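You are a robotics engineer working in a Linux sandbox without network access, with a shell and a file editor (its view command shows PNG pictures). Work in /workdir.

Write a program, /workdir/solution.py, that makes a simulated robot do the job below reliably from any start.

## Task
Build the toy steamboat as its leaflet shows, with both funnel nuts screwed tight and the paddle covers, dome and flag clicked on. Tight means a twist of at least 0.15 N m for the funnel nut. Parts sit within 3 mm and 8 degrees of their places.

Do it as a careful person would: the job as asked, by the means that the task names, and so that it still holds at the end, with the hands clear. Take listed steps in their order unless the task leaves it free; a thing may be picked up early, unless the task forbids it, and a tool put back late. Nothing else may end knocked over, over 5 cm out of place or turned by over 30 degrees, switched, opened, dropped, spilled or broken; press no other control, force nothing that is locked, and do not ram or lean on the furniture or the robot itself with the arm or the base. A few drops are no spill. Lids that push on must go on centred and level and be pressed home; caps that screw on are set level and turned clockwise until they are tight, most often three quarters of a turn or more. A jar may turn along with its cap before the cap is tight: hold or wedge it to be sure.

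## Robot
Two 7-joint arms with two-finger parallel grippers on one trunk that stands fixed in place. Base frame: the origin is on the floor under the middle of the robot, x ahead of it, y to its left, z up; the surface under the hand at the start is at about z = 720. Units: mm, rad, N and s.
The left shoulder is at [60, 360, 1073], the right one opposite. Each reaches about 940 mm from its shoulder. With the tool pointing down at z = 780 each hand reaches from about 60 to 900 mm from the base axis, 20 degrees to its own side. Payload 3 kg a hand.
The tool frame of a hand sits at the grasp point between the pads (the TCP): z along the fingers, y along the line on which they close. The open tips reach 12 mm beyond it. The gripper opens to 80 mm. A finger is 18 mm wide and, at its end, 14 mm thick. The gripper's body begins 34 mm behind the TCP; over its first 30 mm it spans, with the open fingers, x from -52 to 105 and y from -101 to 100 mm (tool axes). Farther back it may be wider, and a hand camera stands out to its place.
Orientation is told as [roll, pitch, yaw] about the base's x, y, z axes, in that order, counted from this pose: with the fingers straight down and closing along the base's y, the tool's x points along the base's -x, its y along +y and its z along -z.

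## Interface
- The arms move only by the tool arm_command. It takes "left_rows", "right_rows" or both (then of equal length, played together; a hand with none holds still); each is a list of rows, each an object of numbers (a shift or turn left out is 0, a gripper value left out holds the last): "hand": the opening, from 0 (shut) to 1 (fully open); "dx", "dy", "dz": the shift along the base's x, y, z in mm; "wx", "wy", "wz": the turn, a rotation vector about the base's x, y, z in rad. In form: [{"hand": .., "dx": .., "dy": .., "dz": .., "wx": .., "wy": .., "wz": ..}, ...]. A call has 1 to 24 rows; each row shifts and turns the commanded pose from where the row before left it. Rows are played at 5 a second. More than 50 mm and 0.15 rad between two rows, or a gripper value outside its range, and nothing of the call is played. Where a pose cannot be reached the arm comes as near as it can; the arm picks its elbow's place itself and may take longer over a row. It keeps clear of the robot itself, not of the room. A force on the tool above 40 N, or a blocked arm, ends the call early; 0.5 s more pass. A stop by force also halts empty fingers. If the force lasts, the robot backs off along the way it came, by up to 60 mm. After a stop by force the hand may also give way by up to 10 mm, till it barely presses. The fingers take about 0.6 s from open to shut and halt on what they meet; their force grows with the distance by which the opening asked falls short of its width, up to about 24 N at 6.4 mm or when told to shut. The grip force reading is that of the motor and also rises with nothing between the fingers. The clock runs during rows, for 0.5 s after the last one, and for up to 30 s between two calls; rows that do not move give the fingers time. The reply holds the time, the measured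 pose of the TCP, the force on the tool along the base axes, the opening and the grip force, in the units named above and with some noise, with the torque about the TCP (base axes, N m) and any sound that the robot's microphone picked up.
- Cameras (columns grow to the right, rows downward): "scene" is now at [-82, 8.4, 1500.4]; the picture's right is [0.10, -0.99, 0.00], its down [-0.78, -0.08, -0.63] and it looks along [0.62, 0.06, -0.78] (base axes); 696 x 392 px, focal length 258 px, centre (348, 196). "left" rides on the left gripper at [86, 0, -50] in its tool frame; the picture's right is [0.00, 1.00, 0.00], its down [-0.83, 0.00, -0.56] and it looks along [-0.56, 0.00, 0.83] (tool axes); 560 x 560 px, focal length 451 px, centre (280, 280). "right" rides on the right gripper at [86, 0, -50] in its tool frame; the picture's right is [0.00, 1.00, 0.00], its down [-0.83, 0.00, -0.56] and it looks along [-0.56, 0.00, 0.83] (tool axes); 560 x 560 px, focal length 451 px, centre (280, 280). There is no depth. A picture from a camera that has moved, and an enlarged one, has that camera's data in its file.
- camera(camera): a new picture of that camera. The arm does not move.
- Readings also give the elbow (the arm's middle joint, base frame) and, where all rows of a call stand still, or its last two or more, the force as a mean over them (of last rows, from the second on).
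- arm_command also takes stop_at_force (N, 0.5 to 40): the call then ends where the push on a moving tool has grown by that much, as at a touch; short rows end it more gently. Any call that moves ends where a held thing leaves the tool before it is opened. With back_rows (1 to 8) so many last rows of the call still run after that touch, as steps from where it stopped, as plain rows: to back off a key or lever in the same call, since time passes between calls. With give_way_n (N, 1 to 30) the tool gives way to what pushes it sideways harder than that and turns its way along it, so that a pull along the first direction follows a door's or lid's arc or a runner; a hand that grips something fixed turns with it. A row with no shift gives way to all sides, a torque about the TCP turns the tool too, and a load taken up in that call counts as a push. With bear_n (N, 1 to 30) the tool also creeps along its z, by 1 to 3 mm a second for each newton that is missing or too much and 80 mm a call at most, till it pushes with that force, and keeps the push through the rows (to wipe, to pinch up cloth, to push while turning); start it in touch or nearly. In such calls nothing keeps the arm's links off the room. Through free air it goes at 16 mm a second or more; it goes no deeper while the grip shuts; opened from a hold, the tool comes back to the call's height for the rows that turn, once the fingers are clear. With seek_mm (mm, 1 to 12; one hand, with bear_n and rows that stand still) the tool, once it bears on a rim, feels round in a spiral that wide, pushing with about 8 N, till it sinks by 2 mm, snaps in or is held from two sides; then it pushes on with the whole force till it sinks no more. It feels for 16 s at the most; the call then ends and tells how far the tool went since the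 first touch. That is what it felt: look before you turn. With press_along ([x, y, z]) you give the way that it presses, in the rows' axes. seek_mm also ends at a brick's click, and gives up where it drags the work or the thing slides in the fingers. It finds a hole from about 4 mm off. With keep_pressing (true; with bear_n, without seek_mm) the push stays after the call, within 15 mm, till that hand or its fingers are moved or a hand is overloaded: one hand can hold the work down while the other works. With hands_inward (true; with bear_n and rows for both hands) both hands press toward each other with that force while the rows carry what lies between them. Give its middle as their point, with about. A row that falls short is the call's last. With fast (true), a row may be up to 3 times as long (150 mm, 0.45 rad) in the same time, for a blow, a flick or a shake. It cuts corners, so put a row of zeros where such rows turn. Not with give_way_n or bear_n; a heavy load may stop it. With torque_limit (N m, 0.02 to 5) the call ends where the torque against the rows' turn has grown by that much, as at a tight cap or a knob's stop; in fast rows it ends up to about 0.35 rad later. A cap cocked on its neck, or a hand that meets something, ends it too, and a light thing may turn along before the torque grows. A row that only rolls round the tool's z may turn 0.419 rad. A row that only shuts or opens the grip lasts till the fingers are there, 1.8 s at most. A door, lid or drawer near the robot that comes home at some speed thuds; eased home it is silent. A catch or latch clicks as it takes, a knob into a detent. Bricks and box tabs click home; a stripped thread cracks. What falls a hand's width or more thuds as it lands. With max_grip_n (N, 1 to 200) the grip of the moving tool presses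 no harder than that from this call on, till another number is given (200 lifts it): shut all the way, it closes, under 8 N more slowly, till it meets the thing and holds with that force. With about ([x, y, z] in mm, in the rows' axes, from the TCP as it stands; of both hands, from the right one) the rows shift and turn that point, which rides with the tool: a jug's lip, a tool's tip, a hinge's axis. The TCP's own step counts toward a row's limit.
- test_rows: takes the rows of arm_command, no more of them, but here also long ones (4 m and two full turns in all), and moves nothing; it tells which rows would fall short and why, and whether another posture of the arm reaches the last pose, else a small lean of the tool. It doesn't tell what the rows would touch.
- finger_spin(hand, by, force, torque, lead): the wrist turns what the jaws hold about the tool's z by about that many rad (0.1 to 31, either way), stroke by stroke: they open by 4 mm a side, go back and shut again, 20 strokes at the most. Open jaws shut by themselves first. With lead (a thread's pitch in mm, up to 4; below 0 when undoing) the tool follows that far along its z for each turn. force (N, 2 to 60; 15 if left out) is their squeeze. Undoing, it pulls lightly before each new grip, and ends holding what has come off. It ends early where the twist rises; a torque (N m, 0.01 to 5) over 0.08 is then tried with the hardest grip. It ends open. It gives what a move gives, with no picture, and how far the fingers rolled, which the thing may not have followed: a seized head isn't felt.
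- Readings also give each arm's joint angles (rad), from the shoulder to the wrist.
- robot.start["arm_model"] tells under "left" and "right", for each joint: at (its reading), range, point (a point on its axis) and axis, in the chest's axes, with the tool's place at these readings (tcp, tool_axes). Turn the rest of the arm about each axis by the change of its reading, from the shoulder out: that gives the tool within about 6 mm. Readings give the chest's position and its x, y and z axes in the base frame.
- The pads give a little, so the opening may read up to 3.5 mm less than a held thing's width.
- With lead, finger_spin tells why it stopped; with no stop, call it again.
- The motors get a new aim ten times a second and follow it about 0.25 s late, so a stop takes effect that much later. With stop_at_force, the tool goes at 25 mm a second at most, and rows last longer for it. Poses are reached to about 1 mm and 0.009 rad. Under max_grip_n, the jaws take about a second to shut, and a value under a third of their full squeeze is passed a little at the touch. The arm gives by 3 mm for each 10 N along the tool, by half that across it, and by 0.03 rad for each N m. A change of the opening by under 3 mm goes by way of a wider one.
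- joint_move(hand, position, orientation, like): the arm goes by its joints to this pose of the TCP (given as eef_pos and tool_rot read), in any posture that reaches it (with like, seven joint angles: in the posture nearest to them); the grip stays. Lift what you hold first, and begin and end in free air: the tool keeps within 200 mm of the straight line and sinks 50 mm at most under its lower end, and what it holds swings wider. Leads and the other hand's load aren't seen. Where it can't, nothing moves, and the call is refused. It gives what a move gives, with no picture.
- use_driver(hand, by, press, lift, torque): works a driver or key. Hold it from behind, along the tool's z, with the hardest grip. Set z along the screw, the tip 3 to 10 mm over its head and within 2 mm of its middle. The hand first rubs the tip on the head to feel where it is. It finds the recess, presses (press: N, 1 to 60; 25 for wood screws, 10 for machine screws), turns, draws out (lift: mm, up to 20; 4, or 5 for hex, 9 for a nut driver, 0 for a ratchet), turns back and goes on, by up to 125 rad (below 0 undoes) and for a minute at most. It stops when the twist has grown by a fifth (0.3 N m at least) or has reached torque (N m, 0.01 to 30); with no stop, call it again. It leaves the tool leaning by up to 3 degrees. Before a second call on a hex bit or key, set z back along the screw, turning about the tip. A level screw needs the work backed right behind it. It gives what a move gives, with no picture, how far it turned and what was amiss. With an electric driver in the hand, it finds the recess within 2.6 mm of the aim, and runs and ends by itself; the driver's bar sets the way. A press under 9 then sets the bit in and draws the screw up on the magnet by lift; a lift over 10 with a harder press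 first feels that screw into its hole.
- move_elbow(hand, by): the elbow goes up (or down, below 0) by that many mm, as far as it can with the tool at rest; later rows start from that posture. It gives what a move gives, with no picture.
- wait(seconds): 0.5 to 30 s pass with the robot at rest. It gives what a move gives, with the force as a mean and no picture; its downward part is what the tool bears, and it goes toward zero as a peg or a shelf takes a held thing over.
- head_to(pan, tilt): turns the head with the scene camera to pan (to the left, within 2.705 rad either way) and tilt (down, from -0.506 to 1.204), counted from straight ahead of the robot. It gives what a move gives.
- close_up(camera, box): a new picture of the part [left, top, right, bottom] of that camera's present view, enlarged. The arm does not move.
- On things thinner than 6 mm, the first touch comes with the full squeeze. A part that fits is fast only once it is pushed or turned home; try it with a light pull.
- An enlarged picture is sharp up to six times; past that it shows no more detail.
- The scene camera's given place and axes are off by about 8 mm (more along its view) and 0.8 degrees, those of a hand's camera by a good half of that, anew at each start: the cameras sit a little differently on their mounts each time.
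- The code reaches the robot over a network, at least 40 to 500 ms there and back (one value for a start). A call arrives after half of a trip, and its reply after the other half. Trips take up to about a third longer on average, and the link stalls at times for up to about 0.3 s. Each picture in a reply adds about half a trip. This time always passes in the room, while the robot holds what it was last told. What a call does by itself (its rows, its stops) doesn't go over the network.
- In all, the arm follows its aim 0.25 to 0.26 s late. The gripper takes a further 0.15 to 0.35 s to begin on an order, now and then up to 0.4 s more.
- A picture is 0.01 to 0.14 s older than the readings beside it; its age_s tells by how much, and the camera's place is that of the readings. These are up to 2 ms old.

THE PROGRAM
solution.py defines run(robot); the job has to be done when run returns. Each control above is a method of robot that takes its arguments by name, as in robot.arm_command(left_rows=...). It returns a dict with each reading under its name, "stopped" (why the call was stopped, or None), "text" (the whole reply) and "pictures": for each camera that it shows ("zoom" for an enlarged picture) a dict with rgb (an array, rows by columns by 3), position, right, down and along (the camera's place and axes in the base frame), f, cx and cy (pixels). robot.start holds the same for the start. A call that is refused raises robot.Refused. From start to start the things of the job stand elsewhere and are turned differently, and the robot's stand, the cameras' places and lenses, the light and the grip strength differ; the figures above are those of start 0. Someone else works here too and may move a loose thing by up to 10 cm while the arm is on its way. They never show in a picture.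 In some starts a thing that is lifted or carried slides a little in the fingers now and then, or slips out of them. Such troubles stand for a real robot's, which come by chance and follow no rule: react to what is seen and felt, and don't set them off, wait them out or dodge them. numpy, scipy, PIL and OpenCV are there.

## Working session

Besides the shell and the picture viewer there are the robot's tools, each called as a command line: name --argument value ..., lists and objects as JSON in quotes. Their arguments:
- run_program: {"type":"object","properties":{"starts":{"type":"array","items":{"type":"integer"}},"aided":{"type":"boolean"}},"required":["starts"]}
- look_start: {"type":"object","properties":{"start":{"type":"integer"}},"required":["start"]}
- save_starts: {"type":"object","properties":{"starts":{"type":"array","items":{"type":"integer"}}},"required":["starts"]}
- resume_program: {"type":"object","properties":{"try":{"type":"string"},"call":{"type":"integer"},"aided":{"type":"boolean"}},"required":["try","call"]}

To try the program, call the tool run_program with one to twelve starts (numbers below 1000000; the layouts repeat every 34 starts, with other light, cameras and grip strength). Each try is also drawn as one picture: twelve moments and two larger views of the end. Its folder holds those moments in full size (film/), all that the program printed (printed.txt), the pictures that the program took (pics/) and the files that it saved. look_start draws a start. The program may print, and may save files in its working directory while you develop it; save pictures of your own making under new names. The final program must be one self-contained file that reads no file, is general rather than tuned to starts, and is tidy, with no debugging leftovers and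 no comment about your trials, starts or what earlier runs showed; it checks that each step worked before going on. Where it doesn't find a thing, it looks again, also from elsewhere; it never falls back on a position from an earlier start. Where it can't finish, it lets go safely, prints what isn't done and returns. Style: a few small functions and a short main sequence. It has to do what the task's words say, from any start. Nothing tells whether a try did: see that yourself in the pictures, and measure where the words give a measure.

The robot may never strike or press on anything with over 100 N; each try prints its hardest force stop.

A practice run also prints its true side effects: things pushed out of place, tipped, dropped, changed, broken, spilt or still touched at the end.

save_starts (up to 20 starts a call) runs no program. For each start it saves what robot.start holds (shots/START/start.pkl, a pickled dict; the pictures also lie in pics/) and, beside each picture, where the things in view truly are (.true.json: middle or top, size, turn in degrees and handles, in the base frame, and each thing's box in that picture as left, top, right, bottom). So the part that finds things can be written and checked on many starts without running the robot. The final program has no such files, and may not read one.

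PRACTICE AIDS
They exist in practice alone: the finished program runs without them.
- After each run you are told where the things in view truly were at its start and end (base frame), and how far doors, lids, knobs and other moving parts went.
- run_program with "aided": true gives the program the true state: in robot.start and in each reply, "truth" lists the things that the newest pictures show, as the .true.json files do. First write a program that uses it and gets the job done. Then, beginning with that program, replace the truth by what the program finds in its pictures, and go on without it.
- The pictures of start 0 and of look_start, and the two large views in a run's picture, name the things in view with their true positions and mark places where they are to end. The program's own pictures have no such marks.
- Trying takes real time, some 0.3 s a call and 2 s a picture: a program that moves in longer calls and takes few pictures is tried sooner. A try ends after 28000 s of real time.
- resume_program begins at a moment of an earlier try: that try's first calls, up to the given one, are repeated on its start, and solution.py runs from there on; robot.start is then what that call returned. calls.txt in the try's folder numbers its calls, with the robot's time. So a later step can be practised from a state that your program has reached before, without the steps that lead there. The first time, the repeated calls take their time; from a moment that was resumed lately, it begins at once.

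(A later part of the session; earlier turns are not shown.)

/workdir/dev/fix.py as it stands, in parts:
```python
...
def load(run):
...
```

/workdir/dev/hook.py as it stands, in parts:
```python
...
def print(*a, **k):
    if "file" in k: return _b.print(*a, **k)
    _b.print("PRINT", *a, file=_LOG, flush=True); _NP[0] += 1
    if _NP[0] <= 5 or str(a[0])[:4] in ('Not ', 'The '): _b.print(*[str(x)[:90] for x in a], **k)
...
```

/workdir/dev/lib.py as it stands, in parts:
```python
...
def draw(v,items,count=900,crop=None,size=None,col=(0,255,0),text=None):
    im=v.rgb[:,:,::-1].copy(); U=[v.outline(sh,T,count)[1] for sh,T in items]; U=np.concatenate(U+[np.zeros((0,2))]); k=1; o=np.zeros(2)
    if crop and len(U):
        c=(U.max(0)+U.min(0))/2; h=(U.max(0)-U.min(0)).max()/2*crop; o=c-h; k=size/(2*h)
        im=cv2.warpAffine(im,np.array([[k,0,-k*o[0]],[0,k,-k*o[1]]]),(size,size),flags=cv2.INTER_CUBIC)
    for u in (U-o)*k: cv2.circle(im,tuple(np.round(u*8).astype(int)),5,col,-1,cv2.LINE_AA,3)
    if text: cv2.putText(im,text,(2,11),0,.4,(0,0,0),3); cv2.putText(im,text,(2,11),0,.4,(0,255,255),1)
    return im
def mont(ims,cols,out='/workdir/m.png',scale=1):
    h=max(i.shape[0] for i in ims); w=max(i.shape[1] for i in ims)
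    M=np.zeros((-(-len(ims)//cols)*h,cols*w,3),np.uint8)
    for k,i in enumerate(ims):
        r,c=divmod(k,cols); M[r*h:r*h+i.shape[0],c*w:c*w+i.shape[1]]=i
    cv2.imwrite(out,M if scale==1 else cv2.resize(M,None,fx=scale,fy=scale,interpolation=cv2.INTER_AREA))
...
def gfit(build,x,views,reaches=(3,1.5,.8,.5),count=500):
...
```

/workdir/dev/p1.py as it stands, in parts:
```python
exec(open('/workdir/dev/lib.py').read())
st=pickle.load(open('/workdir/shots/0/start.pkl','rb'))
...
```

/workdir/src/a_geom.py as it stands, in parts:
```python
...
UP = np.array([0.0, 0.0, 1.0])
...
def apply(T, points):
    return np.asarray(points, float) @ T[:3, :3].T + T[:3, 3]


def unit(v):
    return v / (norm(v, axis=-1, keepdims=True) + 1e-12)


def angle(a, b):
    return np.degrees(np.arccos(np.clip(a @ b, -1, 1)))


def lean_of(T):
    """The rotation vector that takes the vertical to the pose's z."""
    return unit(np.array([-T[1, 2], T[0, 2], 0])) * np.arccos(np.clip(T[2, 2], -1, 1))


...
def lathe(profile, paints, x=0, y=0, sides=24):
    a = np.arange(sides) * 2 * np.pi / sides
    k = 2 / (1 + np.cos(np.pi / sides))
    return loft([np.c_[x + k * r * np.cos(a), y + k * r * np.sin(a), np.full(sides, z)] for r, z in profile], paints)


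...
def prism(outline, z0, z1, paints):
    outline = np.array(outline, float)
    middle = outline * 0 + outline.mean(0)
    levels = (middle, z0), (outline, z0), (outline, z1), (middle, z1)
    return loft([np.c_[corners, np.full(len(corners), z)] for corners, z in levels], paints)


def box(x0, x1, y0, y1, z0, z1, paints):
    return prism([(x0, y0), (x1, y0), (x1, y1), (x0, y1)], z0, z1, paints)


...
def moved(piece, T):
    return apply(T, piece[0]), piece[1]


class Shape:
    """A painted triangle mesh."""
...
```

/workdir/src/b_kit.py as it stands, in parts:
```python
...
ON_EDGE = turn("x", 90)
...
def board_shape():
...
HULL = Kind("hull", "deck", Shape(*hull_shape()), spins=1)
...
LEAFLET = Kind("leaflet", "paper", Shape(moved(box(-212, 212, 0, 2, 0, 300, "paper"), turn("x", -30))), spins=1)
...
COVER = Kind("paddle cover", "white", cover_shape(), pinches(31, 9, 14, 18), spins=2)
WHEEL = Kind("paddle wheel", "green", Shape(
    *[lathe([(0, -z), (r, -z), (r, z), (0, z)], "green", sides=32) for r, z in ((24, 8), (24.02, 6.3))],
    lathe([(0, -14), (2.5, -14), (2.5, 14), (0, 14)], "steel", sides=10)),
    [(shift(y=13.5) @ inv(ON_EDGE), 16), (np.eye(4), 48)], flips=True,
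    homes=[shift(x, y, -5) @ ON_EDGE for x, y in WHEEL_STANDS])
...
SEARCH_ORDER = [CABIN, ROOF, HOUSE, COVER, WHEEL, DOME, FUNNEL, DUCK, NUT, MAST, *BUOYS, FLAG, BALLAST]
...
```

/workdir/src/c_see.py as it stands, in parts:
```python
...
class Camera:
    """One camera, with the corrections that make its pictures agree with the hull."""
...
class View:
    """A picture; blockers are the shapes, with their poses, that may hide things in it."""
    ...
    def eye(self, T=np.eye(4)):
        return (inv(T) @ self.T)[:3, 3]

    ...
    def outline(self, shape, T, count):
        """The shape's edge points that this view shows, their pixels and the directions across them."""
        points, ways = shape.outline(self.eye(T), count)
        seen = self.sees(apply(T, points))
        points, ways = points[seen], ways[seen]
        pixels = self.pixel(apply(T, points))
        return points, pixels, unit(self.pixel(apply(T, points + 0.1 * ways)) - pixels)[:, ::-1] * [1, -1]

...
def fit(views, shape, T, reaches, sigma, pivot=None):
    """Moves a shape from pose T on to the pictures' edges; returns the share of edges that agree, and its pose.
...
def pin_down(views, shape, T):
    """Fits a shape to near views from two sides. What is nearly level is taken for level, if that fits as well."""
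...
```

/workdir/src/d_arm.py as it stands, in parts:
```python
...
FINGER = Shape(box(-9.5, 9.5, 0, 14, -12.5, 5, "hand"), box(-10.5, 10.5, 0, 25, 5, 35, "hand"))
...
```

```bash
cd /workdir; cut -c1-220 runs/018_start4/log.txt | grep -v "^left_\|^right_\|^chest\|^head"; cat > dev/k1.py <<'E'
exec(open('/workdir/dev/lib.py').read())
import re,collections
out=pickle.load(open('/workdir/runs/018_start4/out.pkl','rb'))
def natural(sign,T):
    S=np.array([60,360*sign,1073]); z=T[:3,2]; P=apply(T,207*UP); u=unit((P-S)*[1,1,0])
    for _ in range(3):
        W=P-88*u; d=norm(W-S); w=(W-S)/d; side=unit(np.cross(UP,w))
        b=np.arccos(np.clip((392.8**2+d*d-326.6**2)/(2*392.8*d),-1,1))+.21
        f=w*np.cos(b)+np.cross(side,w)*np.sin(b)
        q6=np.arctan2(np.cross(f,-z)@side,-f@z); sw=np.arcsin(z@side)
        u=unit(np.cross(-z,side))
    q7=np.arctan2(np.cross(u,T[:3,0])@z,u@T[:3,0])*sign
    return d,np.degrees(q6),np.degrees(sw),(np.degrees(q7)+45+180)%360-180
R=[]
for side,T,s in out:
    n=natural(1 if side=='left' else -1,T); R.append((*n,angle(T[:3,2],UP),s is None)); 
R=np.array(R); ok=R[:,-1]>0
print(ok.mean(), collections.Counter(re.sub(r'short by.*?rad|row \d+[,:]?','',str(s))[:110] for _,_,s in out).most_common(12))
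for name,k,edges in (('d',0,[0,200,250,300,400,500,600,650,680,700,715,730,900]),('q6',1,[-90,-40,-30,-20,-10,0,10,20,40,60,90,130,180]),('sw',2,[-70,-45,-30,-15,15,30,45,70]),('tw',3,[-180,-165,-150,-130,-100,0,100,130,150,165,180])):
    m=np.ones(len(R),bool)
    if k!=0: m&=(R[:,0]<700)&(R[:,0]>230)
    if k!=1: m&=R[:,1]>0
    if k!=3: m&=abs(R[:,3])<140
    print(name,' '.join('%d..%d:%d/%d'%(a,b,(ok&m&(R[:,k]>=a)&(R[:,k]<b)).sum(),(m&(R[:,k]>=a)&(R[:,k]<b)).sum()) for a,b in zip(edges,edges[1:])))
m=(R[:,0]<700)&(R[:,0]>230)&(R[:,1]>-25)&(abs(R[:,3])<150)
print(m.sum(),(m&ok).sum())
for i in np.nonzero(m&~ok)[0]: print(R[i,:5].round(),out[i][2][:130])
E
python dev/k1.py
```

```text
park 3.5 [-0.21 -0.5  -0.4   2.51 -0.21  1.1  -0.82] [-30.1, -372.7, 1387.1] [380.8, -599.9, 1078.7] None
park 7.2 [-0.15 -0.51 -0.45  2.5  -0.24  1.11 -0.79] [-33.7, 383.6, 1381.6] [381.6, 601.0, 1080.1] None
reset 8.7 [-0.54 -0.46 -0.1   2.51 -0.05  1.09 -0.95] [1.0, -332.8, 1392.2] [380.3, -600.2, 1079.9] None
time_s: 8.7
reset 10.1 [-0.54 -0.46 -0.1   2.51 -0.05  1.09 -0.95] [-2.8, 332.9, 1393.4] [380.1, 600.1, 1080.1] None
time_s: 10.1
at [-0.12  0.69  0.  ] 67.8 [-0.02  0.7   0.32  1.44  0.1   1.67 -2.69] [323.2, 339.5, 1263.3] [614.4, 176.0, 933.1] None
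at [0.6  0.36 0.  ] 73.8 [ 0.69  0.45  0.1   1.8  -0.2   1.58 -0.17] [215.7, 219.0, 1326.6] [441.1, 32.4, 933.7] None
at [ 0.36 -0.6   0.  ] 81.0 [ 1.92  0.62 -1.46  2.74  0.44 -0.02  0.69] [71.1, 151.3, 1324.3] [526.4, 279.9, 933.3] None
at [0.04 0.7  0.  ] 91.0 [ 0.84  0.52 -0.56  1.78  0.39  1.63 -3.07] [238.1, 226.8, 1311.8] [519.1, 146.9, 933.7] None
at [0.21 0.67 0.  ] 97.5 [ 1.58  0.52 -1.2   2.14  0.44  1.58 -0.23] [137.4, 175.1, 1330.1] [420.4, 164.6, 933.3] None
at [-0.47  0.52  0.  ] 102.1 [ 1.49  0.42 -1.52  2.39  0.77  1.5   0.2 ] [157.7, 229.3, 1359.8] [429.2, 281.1, 933.7] None
at [-0.  0.  0.] 106.0 [ 1.54  0.8  -1.17  1.85  0.84  1.09  0.12] [143.2, 114.0, 1268.7] [595.0, 35.5, 933.8] None
at [-0.  0.  0.] 110.0 [ 2.15  0.82 -2.05  2.88  0.91  0.97  0.03] [7.2, 150.2, 1318.5] [381.1, 378.0, 933.2] None
at [-0.  0.  0.] 114.3 [ 1.95  0.27 -1.81  2.54  0.42  0.71 -0.93] [110.2, 265.9, 1385.2] [503.8, 308.0, 933.5] None
reset 119.1 [-0.53 -0.46 -0.1   2.51 -0.05  1.09 -0.95] [-1.4, 332.4, 1393.5] [379.7, 600.3, 1080.1] None
0.7826923076923077 [('None', 407), (' 3 ( the arm is stretched; ; no clear posture reaches the last pose from here)', 44), (' 4 ( the arm is stretched; ; no clear posture reaches the last pose from here)', 14), (' 3 ( the arm is stretched; ; no clear posture reaches the last pose from here; it does with the tool turned by', 14), (' 5 ( the arm is stretched; ; no clear posture reaches the last pose from here)', 6), (' 4 ( the arm is stretched; ; no clear posture reaches the last pose from here; it does with the tool turned by', 4), (' ( the arm is stretched; ; no clear posture reaches the last pose from here; it does with the tool turned by [', 4), (' 2 ( the arm is stretched; ; no clear posture reaches the last pose from here; it does with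 the tool turned by', 3), (' 5 ( the arm is stretched; ; no clear posture reaches the last pose from here; it does with the tool turned by', 3), (' ( the arm is stretched; ; no clear posture reaches the last pose from here)', 2), (' ( joint 5 at its end (1 is at the shoulder); ; no clear posture reaches the last pose from here; it does with', 2), (' 3 ( joint 4 at its end (1 is at the shoulder); ; another posture of the arm reaches the last pose)', 2)]
d 0..200:0/0 200..250:1/1 250..300:2/2 300..400:27/27 400..500:53/53 500..600:63/64 600..650:40/40 650..680:17/17 680..700:18/18 700..715:11/11 715..730:6/9 730..900:1/68
q6 -90..-40:23/28 -40..-30:14/15 -30..-20:13/13 -20..-10:13/13 -10..0:15/15 0..10:22/22 10..20:31/31 20..40:70/71 40..60:43/43 60..90:43/43 90..130:12/12 130..180:0/0
sw -70..-45:9/9 -45..-30:13/13 -30..-15:20/20 -15..15:117/117 15..30:21/21 30..45:25/26 45..70:16/16
tw -180..-165:7/8 -165..-150:14/14 -150..-130:22/22 -130..-100:22/22 -100..0:91/92 0..100:69/69 100..130:13/13 130..150:21/21 150..165:16/16 165..180:13/13
272 271
[568.  28.  40. -51.  40.] row 3, 4 (row 3: the arm would meet the other arm; short by 10.0 mm and 0.035 rad; another posture of the arm reaches the last pos
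```

```bash
cd /workdir
cat > dev/cases.py <<'E'
exec(open('/workdir/dev/lib.py').read())
KINDS={k.name:k for k in SEARCH_ORDER+[LEAFLET,HULL]}
def case(f):
    c=pickle.load(open(f,'rb')); vs=[]
    for d in c['views']:
        v=View.__new__(View); cam=Camera(None,'x',None); cam.frame,cam.mount,cam.lens,cam.tint,cam.offset=d['cam']
        v.camera,v.told,v.told_f,v.centre=cam,d['told'],d['f'],d['centre']; v.rgb=cv2.imdecode(d['png'],1); v.size=np.array(v.rgb.shape[1::-1]); v.maps={}
        v.blockers=[]
        for n,T in d['blockers']:
            if n=='fixtures': v.blockers+=[(HULL.shape,T),(globals().get('BASE') or Shape(*board_shape()),T)]
            else: v.blockers.append((FINGER if n=='finger' else BASE if n=='board' else KINDS[n].shape,T))
        vs.append(v)
    c['views']=vs; c['kind']=KINDS[c['kind']]; c['n']=int(f[-7:-4]); c['run']=f.split('/')[-2]; return c
def cases(pattern,what=None,kind=None):
    for f in sorted(glob.glob('/workdir/runs/%s/case*.pkl'%pattern)):
        c=pickle.load(open(f,'rb'))
        if (what is None or c['what'] in what) and (kind is None or kind in c['kind']): yield case(f)
def fm(T):
    l = np.degrees(lean_of(T)); return "[%.1f %.1f %.1f | %.1f %.1f %.1f]" % (*T[:3, 3], *l[:2], np.degrees(np.arctan2(T[1, 0] - T[0, 1], T[0, 0] + T[1, 1])))
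E
cat > dev/h1.py <<'E'
exec(open('/workdir/dev/cases.py').read())
for run in sys.argv[1:]:
  H=np.eye(4); print(run)
  for c in cases(run,('inspect','grasp')):
    vs=c['views']; U=c['end'] if c['what']=='inspect' else c['hand']@inv(c['out'])
    for v in vs: v.blockers=[b for b in v.blockers if b[0] is not HULL.shape]+[(c['kind'].shape,U)]
    t=time.time(); s,T=fit(vs,HULL.shape,H,(2,1.2,.8,.5),(1,1,.05,1e-4,1e-4,.006)); n=[len(v.outline(HULL.shape,T,200)[0]) for v in vs]
    if c['what']=='inspect': H=T
    print(c['n'],c['what'][:1],c['kind'].name[-8:],'%.2f'%s,n,T[:2,3].round(1),'%.2f'%np.degrees(T[1,0]),end=' | ' if c['what']=='grasp' else '\n')
E
OMP_NUM_THREADS=1 python dev/h1.py 017_start6 017_start3
```

```text
017_start6
2 g ballast 0.57 [88] [ 0.2 -0. ] 0.03 | 3 i ballast 0.54 [126, 133] [0.1 0.1] 0.02
5 g le wheel 0.45 [47] [-0.5  0. ] -0.08 | 6 i le wheel 0.50 [54, 52] [-1.  -0.3] 0.36
8 g le wheel 0.50 [50] [0.1 0.2] 0.33 | 9 i le wheel 0.42 [67, 84] [-1.3  0.1] -0.14
11 g le wheel 0.51 [52] [-1.  0.] -0.15 | 13 g le wheel 0.45 [47] [-1.2  0.3] 0.03 | 14 i le wheel 0.40 [72, 90] [-1.3  0. ] -0.18
16 g le wheel 0.51 [52] [-1.1  0.7] -0.20 | 17 i le wheel 0.43 [66, 91] [-1.4  0.6] -0.23
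19 g le wheel 0.46 [50] [-0.9  0.9] -0.24 | 20 i le wheel 0.42 [62, 88] [-1.3  0.7] -0.30
24 g le cover 0.56 [31] [-1.8  0.3] -0.18 | 25 i le cover 0.41 [48, 50] [-1.5 -0.8] -0.06
28 g cabin 0.54 [43] [-1.2 -0.2] 0.13 | 29 i cabin 0.53 [89, 95] [-0.5 -0.2] 0.07
31 g roof 0.58 [40] [-0.3 -0.2] -0.05 | 32 i roof 0.57 [84, 80] [-0.2 -0.4] 0.05
34 g funnel 0.42 [96] [-0.2 -0.4] -0.08 | 35 i funnel 0.43 [87, 111] [-0.7 -0.3] -0.10
38 g funnel 0.45 [87] [-0.6 -0.3] -0.14 | 39 i funnel 0.45 [76, 100] [-0.4 -0.1] -0.10
41 g nnel nut 0.50 [75] [-0.2 -0.1] 0.01 | 42 i nnel nut 0.41 [108, 110] [-1.1 -0.7] 0.15
44 g nnel nut 0.59 [75] [-0.7 -0.6] 0.30 | 45 i nnel nut 0.56 [82, 79] [ 0.1 -1.7] 0.11
47 g eelhouse 0.63 [61] [ 0.4 -2.1] 0.26 | 48 i eelhouse 0.62 [76, 85] [ 0.  -1.1] 0.63
50 g duck 0.60 [53] [-0.2 -1.6] 0.78 | 51 i duck 0.57 [54, 52] [ 2. -2.] 0.03
53 g duck 0.61 [51] [ 1.9 -1. ] -0.38 | 54 i duck 0.57 [57, 51] [ 1.8 -1.6] 0.07
56 g mast 0.55 [48] [ 1.8 -2.1] 0.15 | 57 i mast 0.60 [48, 62] [ 1.2 -0.2] -1.18
59 g mast 0.57 [60] [1.3 0.3] -1.41 | 60 i mast 0.56 [51, 51] [ 1.9 -1.2] -0.46
62 g mast 0.54 [48] [ 1.8 -2.2] 0.04 | 63 i mast 0.60 [48, 55] [ 1.8 -1.4] -0.30
65 g mast 0.56 [57] [ 2. -1.] -0.47 | 66 i mast 0.58 [52, 47] [ 1.8 -1.2] -0.08
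68 g dome 0.58 [51] [ 1.8 -1.1] -0.05 | 69 i dome 0.62 [69, 62] [ 1.9 -1.1] 0.00
71 g flag 0.64 [52] [ 1.7 -0.9] -0.06 | 72 i flag 0.60 [65, 55] [ 1.7 -1.1] 0.01
74 g lifebuoy 0.67 [22] [ 1.2 -0.7] -0.13 | 75 i lifebuoy 0.61 [24, 26] [ 1.6 -0.7] 0.05
77 g lifebuoy 0.63 [24] [ 1.6 -0.5] 0.22 | 78 i lifebuoy 0.60 [26, 27] [ 1.5 -0.5] 0.08
80 g lifebuoy 0.46 [24] [1.4 0.1] 0.36 | 81 i lifebuoy 0.59 [26, 23] [ 1.4 -0.5] -0.05
017_start3
1 g ballast 0.51 [96] [ 0.  -0.2] -0.10 | 2 i ballast 0.56 [124, 136] [-0.2 -0. ] 0.03
4 g le wheel 0.61 [51] [0.  0.1] -0.00 | 5 i le wheel 0.54 [71, 60] [-0.1 -0. ] 0.07
7 g le wheel 0.62 [55] [0.5 0.5] -0.02 | 8 i le wheel 0.55 [71, 93] [-1.2  0.3] -0.32
10 g le cover 0.63 [36] [-1.1 -0.2] -0.35 | 11 i le cover 0.51 [52, 49] [-1.8  0.3] -0.24
13 g le cover 0.60 [44] [-0.1  0.8] -0.34 | 14 i le cover 0.55 [53, 85] [-1.2  0.1] -0.32
16 g cabin 0.51 [20] [-2.  -0.4] -0.12 | 17 i cabin 0.53 [77, 94] [-1.1 -0.3] -0.66
19 g roof 0.52 [29] [-0.6 -0.3] -1.03 | 20 i roof 0.55 [94, 89] [-0.9 -0.5] -0.79
22 g funnel 0.58 [85] [-1.4 -0.7] -0.72 | 23 i funnel 0.52 [73, 104] [-0.9 -0.4] -0.74
25 g funnel 0.59 [74] [-0.3 -0.2] -0.75 | 26 i funnel 0.56 [98, 78] [-0.7 -0.2] -0.78
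28 g nnel nut 0.49 [76] [-0.6 -0.4] -0.78 | 29 i nnel nut 0.49 [83, 93] [-0.6 -0.8] 0.31
31 g nnel nut 0.56 [58] [-1.1 -0.8] 0.61 | 32 i nnel nut 0.56 [92, 77] [-0.2 -0.4] -0.77
34 g eelhouse 0.57 [29] [-0.5  0.6] -1.11 | 35 i eelhouse 0.63 [39, 48] [0.3 0.7] -1.10
37 g duck 0.61 [51] [0.2 0.3] -1.09 | 38 i duck 0.61 [56, 52] [0.2 0.5] -0.89
40 g mast 0.59 [43] [0.2 0.8] -0.91 | 41 i mast 0.62 [44, 45] [0.  0.6] -0.83
43 g dome 0.55 [45] [-0.2  0.5] -0.81 | 44 i dome 0.58 [65, 53] [-0.   0.6] -0.82
47 g flag 0.59 [54] [-0.2  0.5] -0.79 | 48 i flag 0.61 [72, 63] [-0.   0.9] -0.78
50 g lifebuoy 0.56 [25] [-0.7 -0.9] -0.46 | 51 i lifebuoy 0.49 [27, 41] [-0.8 -0.8] -0.63
53 g lifebuoy 0.58 [25] [0.3 0.6] -0.40 | 54 i lifebuoy 0.54 [26, 25] [0.2 0. ] -0.58
57 g lifebuoy 0.63 [20] [ 0.4 -0.2] -0.57 | 58 i lifebuoy 0.56 [23, 32] [ 0.2 -0. ] -0.75
59 i duck 0.62 [86, 91] [-0. -0.] -0.67
60 i dome 0.63 [86, 91] [-0.1 -0. ] -0.66
61 i flag 0.63 [86, 91] [-0.1 -0. ] -0.66
62 i lifebuoy 0.63 [86, 91] [-0.1 -0. ] -0.66
```

```bash
cd /workdir && cat > dev/w1.py <<'E'
exec(open('/workdir/dev/cases.py').read())
C=[c for c in cases('017*',('locate',),'wheel') if c['kind'] is WHEEL and c['T'][0,3]<-200 and c['T'][1,3]<-100]
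axle=lathe([(0, -14), (2.5, -14), (2.5, 14), (0, 14)], "steel", sides=10)
def discs(R,a=6.3,b=8): return Shape(*[lathe([(0,z0),(R,z0),(R,z1),(0,z1)],'green',sides=32) for z0,z1 in((-b,-a),(a,b))],axle)
def solid(R): return Shape(*[lathe([(0, -z), (r, -z), (r, z), (0, z)], "green", sides=32) for r, z in ((R, 8), (R+.02, 6.3))],axle)
for name,sh in (('solid24',solid(24)),('solid23',solid(23)),('solid22',solid(22)),('discs24',discs(24)),('discs23',discs(23)),('discs22',discs(22))):
    R=[]
    for c in C:
        h=min(WHEEL.homes,key=lambda h:norm((h-c['T'])[:3,3])); s,T=pin_down(c['views'],sh,h); R.append([s,*(T-h)[:3,3]])
    R=np.array(R); print(name,R.mean(0),R.std(0))
ims=[draw(v,[(discs(24),min(WHEEL.homes,key=lambda h:norm((h-c['T'])[:3,3])))],300,1.4,400) for c in C[:8:4] for v in c['views']]
mont(ims,4)
E
OMP_NUM_THREADS=1 python dev/w1.py
```

```text
solid24 [ 0.55 -0.11 -0.27 -1.79] [0.02 0.48 0.71 0.22]
solid23 [ 0.57 -0.46 -0.33 -0.46] [0.02 0.51 0.69 0.2 ]
solid22 [ 0.51 -1.6  -0.21 -0.02] [0.02 0.72 0.69 0.6 ]
discs24 [ 0.46 -0.13 -0.37 -1.68] [0.03 0.53 0.61 0.23]
discs23 [ 0.47 -0.4  -0.28 -0.48] [0.02 0.43 0.62 0.2 ]
discs22 [ 0.45 -0.96 -0.11  0.43] [0.02 0.78 0.64 0.22]
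```

View /workdir/m.png

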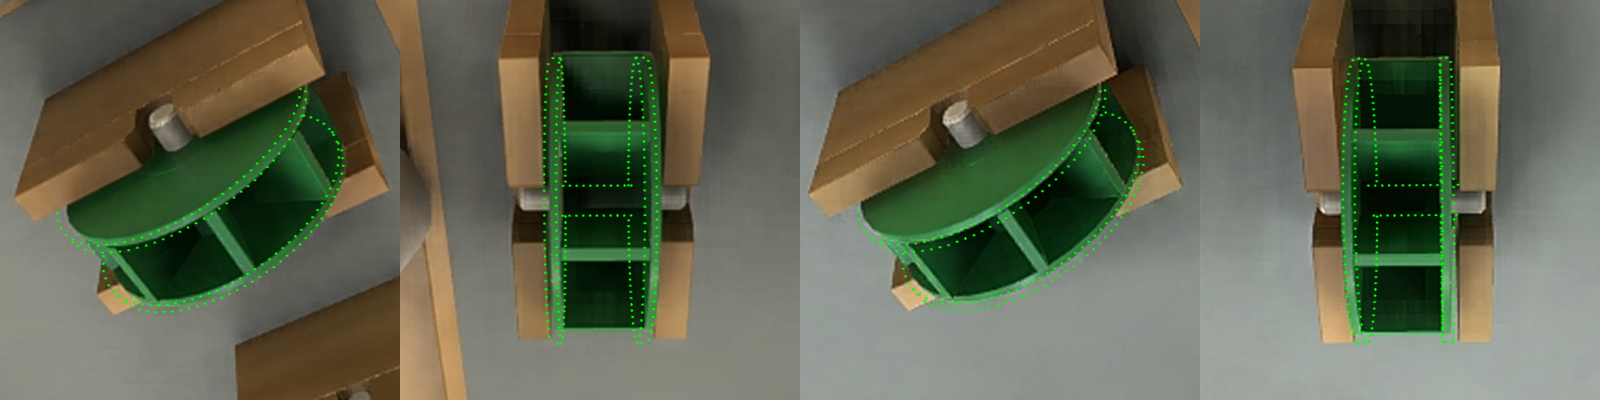

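```bash
cd /workdir && for s in 0 3 4 6 14 19; do echo "## $s"; awk '/^== seat/{seat=$3" "$4" "$5} /seek=/{print seat, "SEEK", $5,$6,$7,$8,$9} /heard/{match($0,/heard.*/); print seat, substr($0,RSTART+8,14), $(NF-14)}' runs/017_start$s/log.txt | tr '\n' ';' | cut -c1-900; echo; done; awk '/^== seat 3 /,/^== seat 4/' runs/017_start19/log.txt | cut -c1-170 | tail -18;  awk '/^== seat 4 /,/^== seat 5/' runs/017_start4/log.txt | cut -c1-170 | tail -14
```

```text
## 0
3 paddle cover 'snap'} -0.1;4 paddle cover 'snap'} 0.1;14 dome after 'snap'} -135];15 flag after 'snap'} 0.1;

## 3
3 paddle cover 'snap'} 0.4;4 paddle cover 'snap'} -0.1;5 cabin after SEEK part [-0.8 0.1 0.3 |;7 funnel after SEEK part [-29.5 0.5 36.0 |;12 duck after SEEK part [132.5 -1.1 0.7 |;14 dome after 'snap'} -0.2;15 flag after 'snap'} -0.2;

## 4
3 paddle cover 'snap'} -0.2;4 paddle cover 'snap'} 0.1;10 funnel nut SEEK part [28.3 1.0 77.6 |;11 wheelhouse after SEEK part [83.6 1.7 -0.0 |;12 duck after SEEK part [134.2 -0.4 1.1 |;14 dome after 'snap'} 180];15 flag after 'snap'} 0.1;

## 6
3 paddle cover 'snap'} 0.1;12 duck after SEEK part [134.7 -2.2 2.0 |;12 duck after SEEK part [134.4 -1.0 1.7 |;13 mast after SEEK part [171.1 2.5 -3.0 |;13 mast after SEEK part [173.4 -2.6 -0.2 |;13 mast after SEEK part [173.4 -0.9 -0.3 |;14 dome after 'snap'} -0.2;15 flag after 'snap'} -0.1;

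## 14
2 paddle wheel SEEK part [0.5 -67.0 -3.9 |;2 paddle wheel SEEK part [3.3 -67.9 -4.5 |;3 paddle cover 'snap'} -0];4 paddle cover 'snap'} 0.5;5 cabin after SEEK part [-1.4 1.1 3.0 |;6 roof after SEEK part [-0.2 -0.3 28.6 |;7 funnel after SEEK part [-30.2 -1.5 36.6 |;

## 19
3 paddle cover 'snap'} 0.3;8 funnel after SEEK part [29.4 -0.6 36.5 |;9 funnel nut SEEK part [-28.1 -0.8 77.1 |;10 funnel nut SEEK part [30.7 -0.8 76.8 |;

   #122 231s l 6 [-215.3 108.0 10.3 | -10.4 0.3 83] F[-0.8  0.5 -0.3] o47.1 stop=5  
   #123 233s l 8 [-215.4 102.0 -19.1 | -10.4 0.3 83] F[-0.   0.1 -0.1] o47.1 stop=5  
   #124 235s l 3 [-215.6 102.1 -18.8 | -10.4 0.3 83] F[-0.7 -0.7  0.3] o30.5   
   #125 237s l 8 [-214.8 102.9 16.4 | -10.4 0.3 83] F[-0.6  0.6 -0.5] o30.5 stop=12  
   #126 241s l 15 part [2.2 64.9 33.8 | -0.0 -0.0 -0] F[-0.3 -0.2 -0.6] o30.5   
 in hand paddle cover slip [-0.1 -0.2 -0.5 | 0.2 -0.0 0] sup 0.69 sc 0.00 img 11
   #128 244s l 4 part [-0.7 65.6 21.5 | 0.2 -0.0 0] F[ 0.4 -0.2 -0.6] o30.5 stop=5  
   #129 244s l 1 part [-0.6 65.6 21.8 | 0.2 -0.0 0] F[ 0.4 -0.1  0.1] o30.5 stop=5  
   #130 245s l 1 part [-0.6 65.6 21.7 | -0.3 -0.0 0] F[0.6 0.7 0.7] o30.5 stop=5  
   #131 246s l 1 part [0.3 65.9 21.8 | -0.3 -0.0 0] F[ 0.4 -0.4 -0. ] o30.5 stop=5  
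   #132 249s l 10 part [-0.4 66.3 1.1 | 0.2 0.3 -0] F[ 0.2 -0.5  0.2] o30.5 stop=5 row 10 (left hand): TOUCH {'heard': 'snap'}
   #133 251s l 11 part [-0.2 66.6 1.1 | 0.2 0.2 -0] F[-0.1 -1.2  0.3] o30.5 stop=12 row 6 (left hand): TOUCH 
   #134 252s l 3 [-0.1 65.8 18.3 | -0.0 0.2 -0] F[-0.3  0.2 -0.1] o47.5   
   #135 254s l 7 [-0.4 65.1 38.7 | -0.0 0.2 -0] F[ 0.2  0.  -0.9] o47.5 stop=6  
   #136 255s l 2 [-0.0 64.1 69.3 | -0.0 0.1 -0] F[-0.1  0.1  0.6] o47.5   
   #138 258s l 11 [-1.2 65.6 78.8 | 0.1 0.3 -60] F[-0.4 -0.3  0.3] o47.5   
 INSPECT paddle cover OK off [-0.1  0.3  1.5] astray 0.63 sup 0.66 sc 0.50 0.89 img 12
== seat 4 paddle cover after call 139 cpu 56
   #202 372s l 1 [-236.4 9.9 -17.3 | -0.2 -0.2 96] F[-0.5 -0.6 -0.1] o47.3 stop=5  
   #203 374s l 3 [-236.3 9.6 -17.6 | 0.3 -0.2 96] F[ 0.3 -0.7 -0.3] o30.6   
   #204 376s l 8 [-237.1 10.0 17.4 | 0.3 -0.2 96] F[-0.7  0.4 -0.8] o30.6 stop=12  
   #205 381s l 17 part [0.3 -65.8 35.3 | -0.1 -0.0 0] F[-1.1 -0.4  0.5] o30.6   
 in hand paddle cover slip [-0.2 -0.0 0.4 | 0.3 0.4 -0] sup 0.73 sc 0.00 img 19
   #207 383s l 4 part [0.1 -65.5 22.3 | 0.3 -0.1 0] F[ 0.4 -0.1 -0.2] o30.6 stop=5  
   #208 386s l 11 part [-0.5 -65.6 0.6 | 0.1 0.2 0] F[0.  0.7 0.4] o30.6 stop=5 row 11 (left hand): TOUCH {'heard': 'snap'}
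   #209 388s l 11 part [-0.5 -65.7 0.6 | 0.1 0.2 0] F[-0.5  1.1 -0.3] o30.6 stop=12 row 5 (left hand): TOUCH 
   #210 389s l 3 [0.1 -65.8 17.9 | -0.3 0.0 0] F[ 0.6 -0.1 -1.2] o47.4   
   #211 391s l 7 [0.8 -66.2 37.8 | -0.3 0.0 0] F[-0.3  0.6  0.1] o47.4 stop=6  
   #212 392s l 2 [1.5 -66.1 67.5 | -0.5 -0.2 0] F[-0.1 -0.6  0.1] o47.4   
   #214 396s l 11 [0.7 -64.6 77.4 | 0.1 -0.8 60] F[-0.  -0.1  0. ] o47.4   
 INSPECT paddle cover OK off [-0.1 -0.   0.7] astray 0.29 sup 0.66 sc 0.56 0.86 img 20
== seat 5 cabin after call 215 cpu 62
```

```bash
cd /workdir && grep -B4 "met something" runs/017_start0/log.txt runs/017_start14/log.txt -h | cut -c1-170; grep -B3 -h "held thing left" runs/017_start[03]/log.txt | grep "   #" | cut -c1-150; cat > /tmp/f.py <<'E'
exec(open('/workdir/dev/cases.py').read())
ims=[]
for f in ('017_start14/case039','017_start14/case040','017_start14/case010','017_start19/case044'):
    c=case('/workdir/runs/%s.pkl'%f); T=c['out'] if c['what']=='locate' else c['hand']@inv(c['out'])
    ims+=[draw(v,[(c['kind'].shape,T)],40,1.5 if 'wheel' not in c['kind'].name else 4,330) for v in c['views']]
mont(ims,4)
E
python /tmp/f.py
```

```text
 refit orange lifebuoy  [120.6 -208.3 -36.2 | 0.0 -0.0 1] moved 1.4 sup 0.55 sc 0.80 0.87 img 50
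   #719 1165s l 4 [120.6 -208.1 28.0 | 0.1 0.2 75] F[ 0.2 -0.4 -0. ] o51.9   
   #720 1166s l 5 [120.7 -208.4 8.7 | 0.1 0.2 75] F[-0.5  0.   0.5] o51.9 stop=5  
   #721 1169s l 8 [119.9 -208.9 -14.6 | 0.1 0.2 75] F[ 0.3 -0.   1.2] o51.9 stop=5 row 8 (left hand): TOUCH 
PRINT the hand met something on its way to the orange lifebuoy
--
   #130 272s l 1 [-54.7 -146.8 40.0 | 0.1 0.1 -71] F[ 1.5  0.5 -0.3] o32.4 stop=5  
   #131 273s l 1 [-53.6 -147.0 40.3 | 0.1 0.2 -71] F[ 0.1 -0.5  1.1] o32.4 stop=5  
   #132 274s l 1 [-53.6 -147.0 40.4 | 0.1 0.1 -71] F[0.  0.2 0.4] o32.4 stop=5  
   #133 276s l 8 [-53.9 -147.0 18.6 | -0.1 -0.0 -71] F[-0.8 -0.1  1.9] o32.4 stop=5 row 8 (left hand): TOUCH 
PRINT the hand met something on its way to the paddle wheel
--
   #141 292s l 5 [-55.3 -147.5 40.1 | 0.1 0.1 108] F[ 0.3  0.2 -0.5] o32.4 stop=5  
   #142 294s l 1 [-55.3 -147.5 40.2 | 0.1 0.1 108] F[0.  0.2 0.5] o32.4 stop=5  
   #143 294s l 1 [-54.8 -147.0 40.2 | 0.1 0.1 108] F[0.  0.1 0.3] o32.4 stop=5  
   #144 297s l 8 [-54.7 -146.1 18.7 | 0.1 0.1 108] F[-0.7  0.4  0.9] o32.4 stop=5 row 8 (left hand): TOUCH 
PRINT the hand met something on its way to the paddle wheel
--
   #152 314s l 6 [-49.7 -160.6 39.0 | 14.4 4.6 -72] F[-0.2 -0.7  0.2] o32.4 stop=5  
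   #153 315s l 1 [-49.9 -160.6 39.0 | 14.4 4.6 -72] F[ 0.  -0.3  0.7] o32.4 stop=5  
   #154 316s l 1 [-49.8 -159.7 39.1 | 14.3 4.8 -71] F[0.6 0.2 0.6] o32.4 stop=5  
   #155 318s l 8 [-51.4 -155.6 20.6 | 14.4 4.7 -71] F[-0.3 -0.5 -0.3] o32.4 stop=5 row 7 (left hand): TOUCH 
PRINT the hand met something on its way to the paddle wheel
   #126 233s l 8 [-238.1 -73.7 -5.9 | -0.1 0.3 4] F[0.7 0.7 0.7] o36.6 stop=5  
   #127 234s l 3 [-238.1 -73.8 -5.9 | -0.1 0.3 4] F[-1.  -0.2 -0.1] o30.4   
   #128 236s l 8 [-238.0 -74.1 29.1 | -0.1 0.3 4] F[-0.4 -0.5 -0.2] o30.4 stop=12  
   #129 239s l 11 part [-38.3 41.7 101.6 | -0.1 0.2 1] F[ 2.1 -0.7 -0.5] o0.3  row 9 (left hand): the held thing left the tool; the commanded pose is 
   #422 1226s r 1 [319.7 36.6 -19.0 | -0.4 -0.1 58] F[ 1.  -0.8  0. ] o20.9 stop=5  
   #423 1228s r 3 [319.9 36.8 -19.5 | 0.1 0.0 58] F[0.3 0.6 0. ] o15.6   
   #424 1231s r 7 [319.3 35.4 15.7 | 0.1 0.0 58] F[ 0.1  0.1 -0.2] o15.6 stop=12  
   #425 1233s r 19 part [263.9 22.9 62.7 | 0.3 -0.4 -76] F[ 0.6 -0.8 -0.2] o0.3  row 9 (right hand): the held thing left the tool; the commanded pose 
```

View /workdir/m.png

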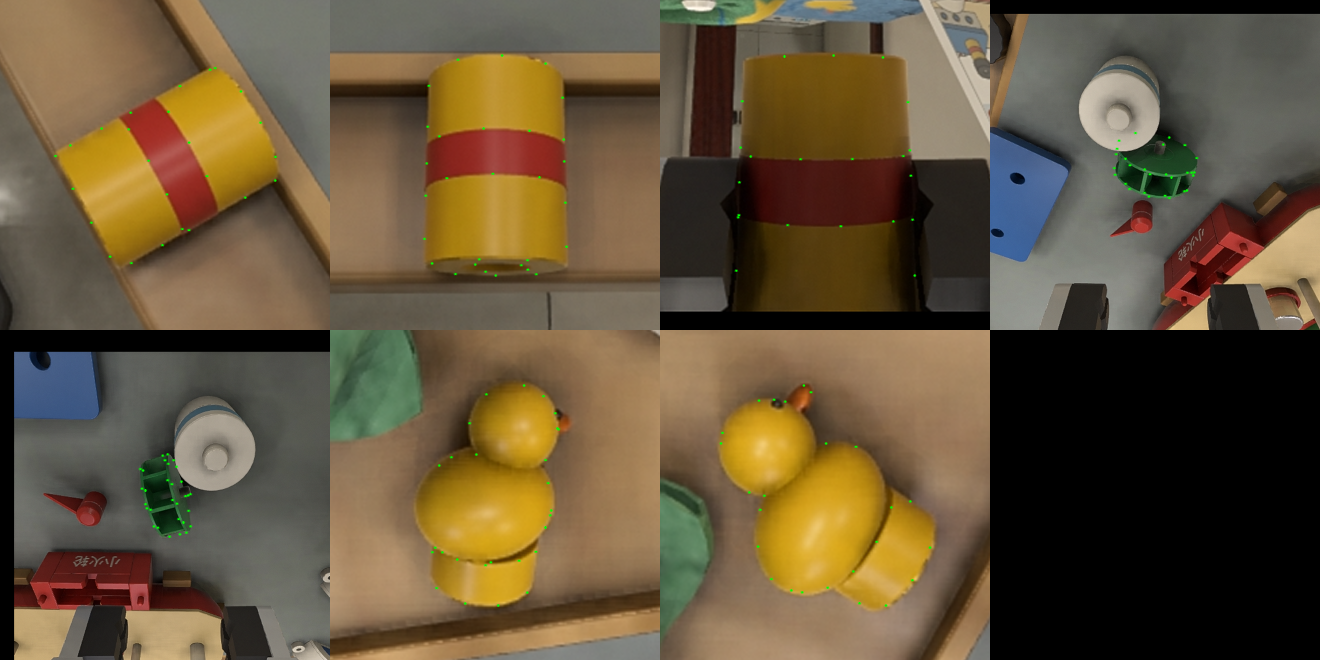

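```bash
cd /workdir && cat > /tmp/f.py <<'E'
exec(open('/workdir/dev/cases.py').read())
ims=[]
B=Shape(*board_shape(),box(-8,80,-239,-195,-35,-27,'wood'))
for f in ('017_start0/case050','017_start4/case060','017_start3/case059'):
    c=case('/workdir/runs/%s.pkl'%f)
    for v in c['views']: v.blockers=[]; ims.append(draw(v,[(B,np.eye(4))],900))
mont(ims,3,scale=.9)
E
python /tmp/f.py
```

```text
(no output)
```

View /workdir/m.png

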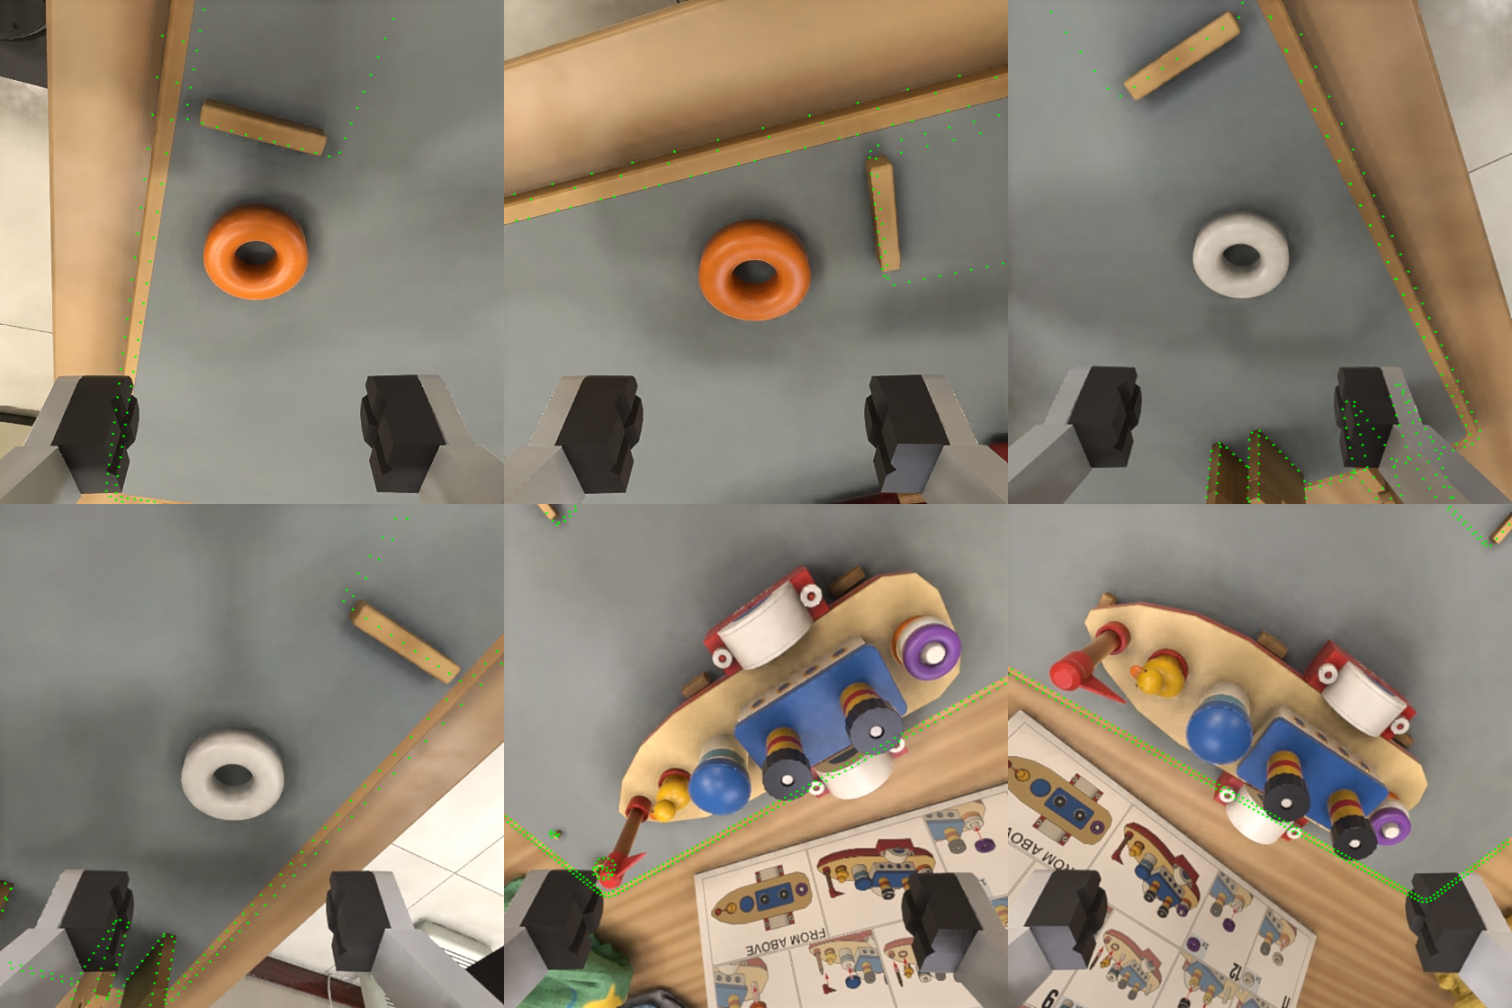

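```bash
cd /workdir && cat > /tmp/f.py <<'E'
exec(open('/workdir/dev/cases.py').read())
V=[]
for f in ('017_start0/case050','017_start0/case051','017_start4/case060'):
    c=case('/workdir/runs/%s.pkl'%f)
    for v in c['views']: v.blockers=[b for b in v.blockers if b[0] is FINGER]; V.append(v)
def b(x): return Shape(*[box(u-x[2],u+x[2],x[3],x[4],-35,x[5],'wood') for u in x[:2]]),I4
x,q=gfit(b,[-8,79,3.5,-237,-197,-28],V); print(x,q)
ims=[draw(V[0],[b(x)],200,1.3,300)]
V=[v for f in ('017_start3/case059','017_start3/case002','017_start0/case002','017_start4/case002') for v in case('/workdir/runs/%s.pkl'%f)['views']]
for v in V: v.blockers=[b for b in v.blockers if b[0] is FINGER or b[0] is HULL.shape]
def b(x): return Shape(*[box(u-x[2],u+x[2],*sorted((s*x[3],s*x[4])),-35,x[5],'wood') for u in x[:2] for s in(1,-1)]),I4
x,q=gfit(b,[-62,80,9,52,61,-15],V,(6,4,3,2,1)); print(x,q)
ims+=[draw(v,[b(x)],600,1.3,300) for v in V[:4]]
C=[c for c in cases('017*',('locate',),'cover') if c['out'] is not None][:14]
E=[]
def b(x):
    start = np.arcsin(x[1]/x[0]); a = np.linspace(start, np.pi - start, 9)
    return Shape(moved(prism(np.c_[x[0]*np.cos(a),x[0]*np.sin(a)-x[1]+x[2]],-15.6,15.6,'blue'),ON_EDGE))
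for c in C:
    v=c['views'][0]; T=c['out']; v.blockers=[(COVER.shape,T)]
    x,q=gfit(lambda x:(b(x),T),[17,3,3],[v],(3,2,1,.5),1500); E.append([*x,x[0]-x[1]+x[2],np.sqrt(x[0]**2-x[1]**2),q])
    if len(ims)<8: ims.append(draw(v,[(b(x),T)],500,2.2,300))
print(np.array(E))
mont(ims,4)
E
OMP_NUM_THREADS=1 python /tmp/f.py
```

```text
[  -8.41   78.48    2.87 -235.47 -199.49  -28.74] 0.6516585671466042
[-51.6   71.03   7.98  50.24  50.32  -0.73] 0.5278216322547638/tmp/f.py:17: RuntimeWarning: invalid value encountered in arcsin
  start = np.arcsin(x[1]/x[0]); a = np.linspace(start, np.pi - start, 9)
Traceback (most recent call last):
  File "/tmp/f.py", line 21, in <module>
    x,q=gfit(lambda x:(b(x),T),[17,3,3],[v],(3,2,1,.5),1500); E.append([*x,x[0]-x[1]+x[2],np.sqrt(x[0]**2-x[1]**2),q])
        ~~~~^^^^^^^^^^^^^^^^^^^^^^^^^^^^^^^^^^^^^^^^^^^^^^^^
  File "<string>", line 23, in gfit
  File "/tmp/f.py", line 21, in <lambda>
    x,q=gfit(lambda x:(b(x),T),[17,3,3],[v],(3,2,1,.5),1500); E.append([*x,x[0]-x[1]+x[2],np.sqrt(x[0]**2-x[1]**2),q])
                       ~^^^
  File "/tmp/f.py", line 18, in b
    return Shape(moved(prism(np.c_[x[0]*np.cos(a),x[0]*np.sin(a)-x[1]+x[2]],-15.6,15.6,'blue'),ON_EDGE))
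  File "<string>", line 142, in __init__
IndexError: too many indices for array: array is 1-dimensional, but 2 were indexed
```

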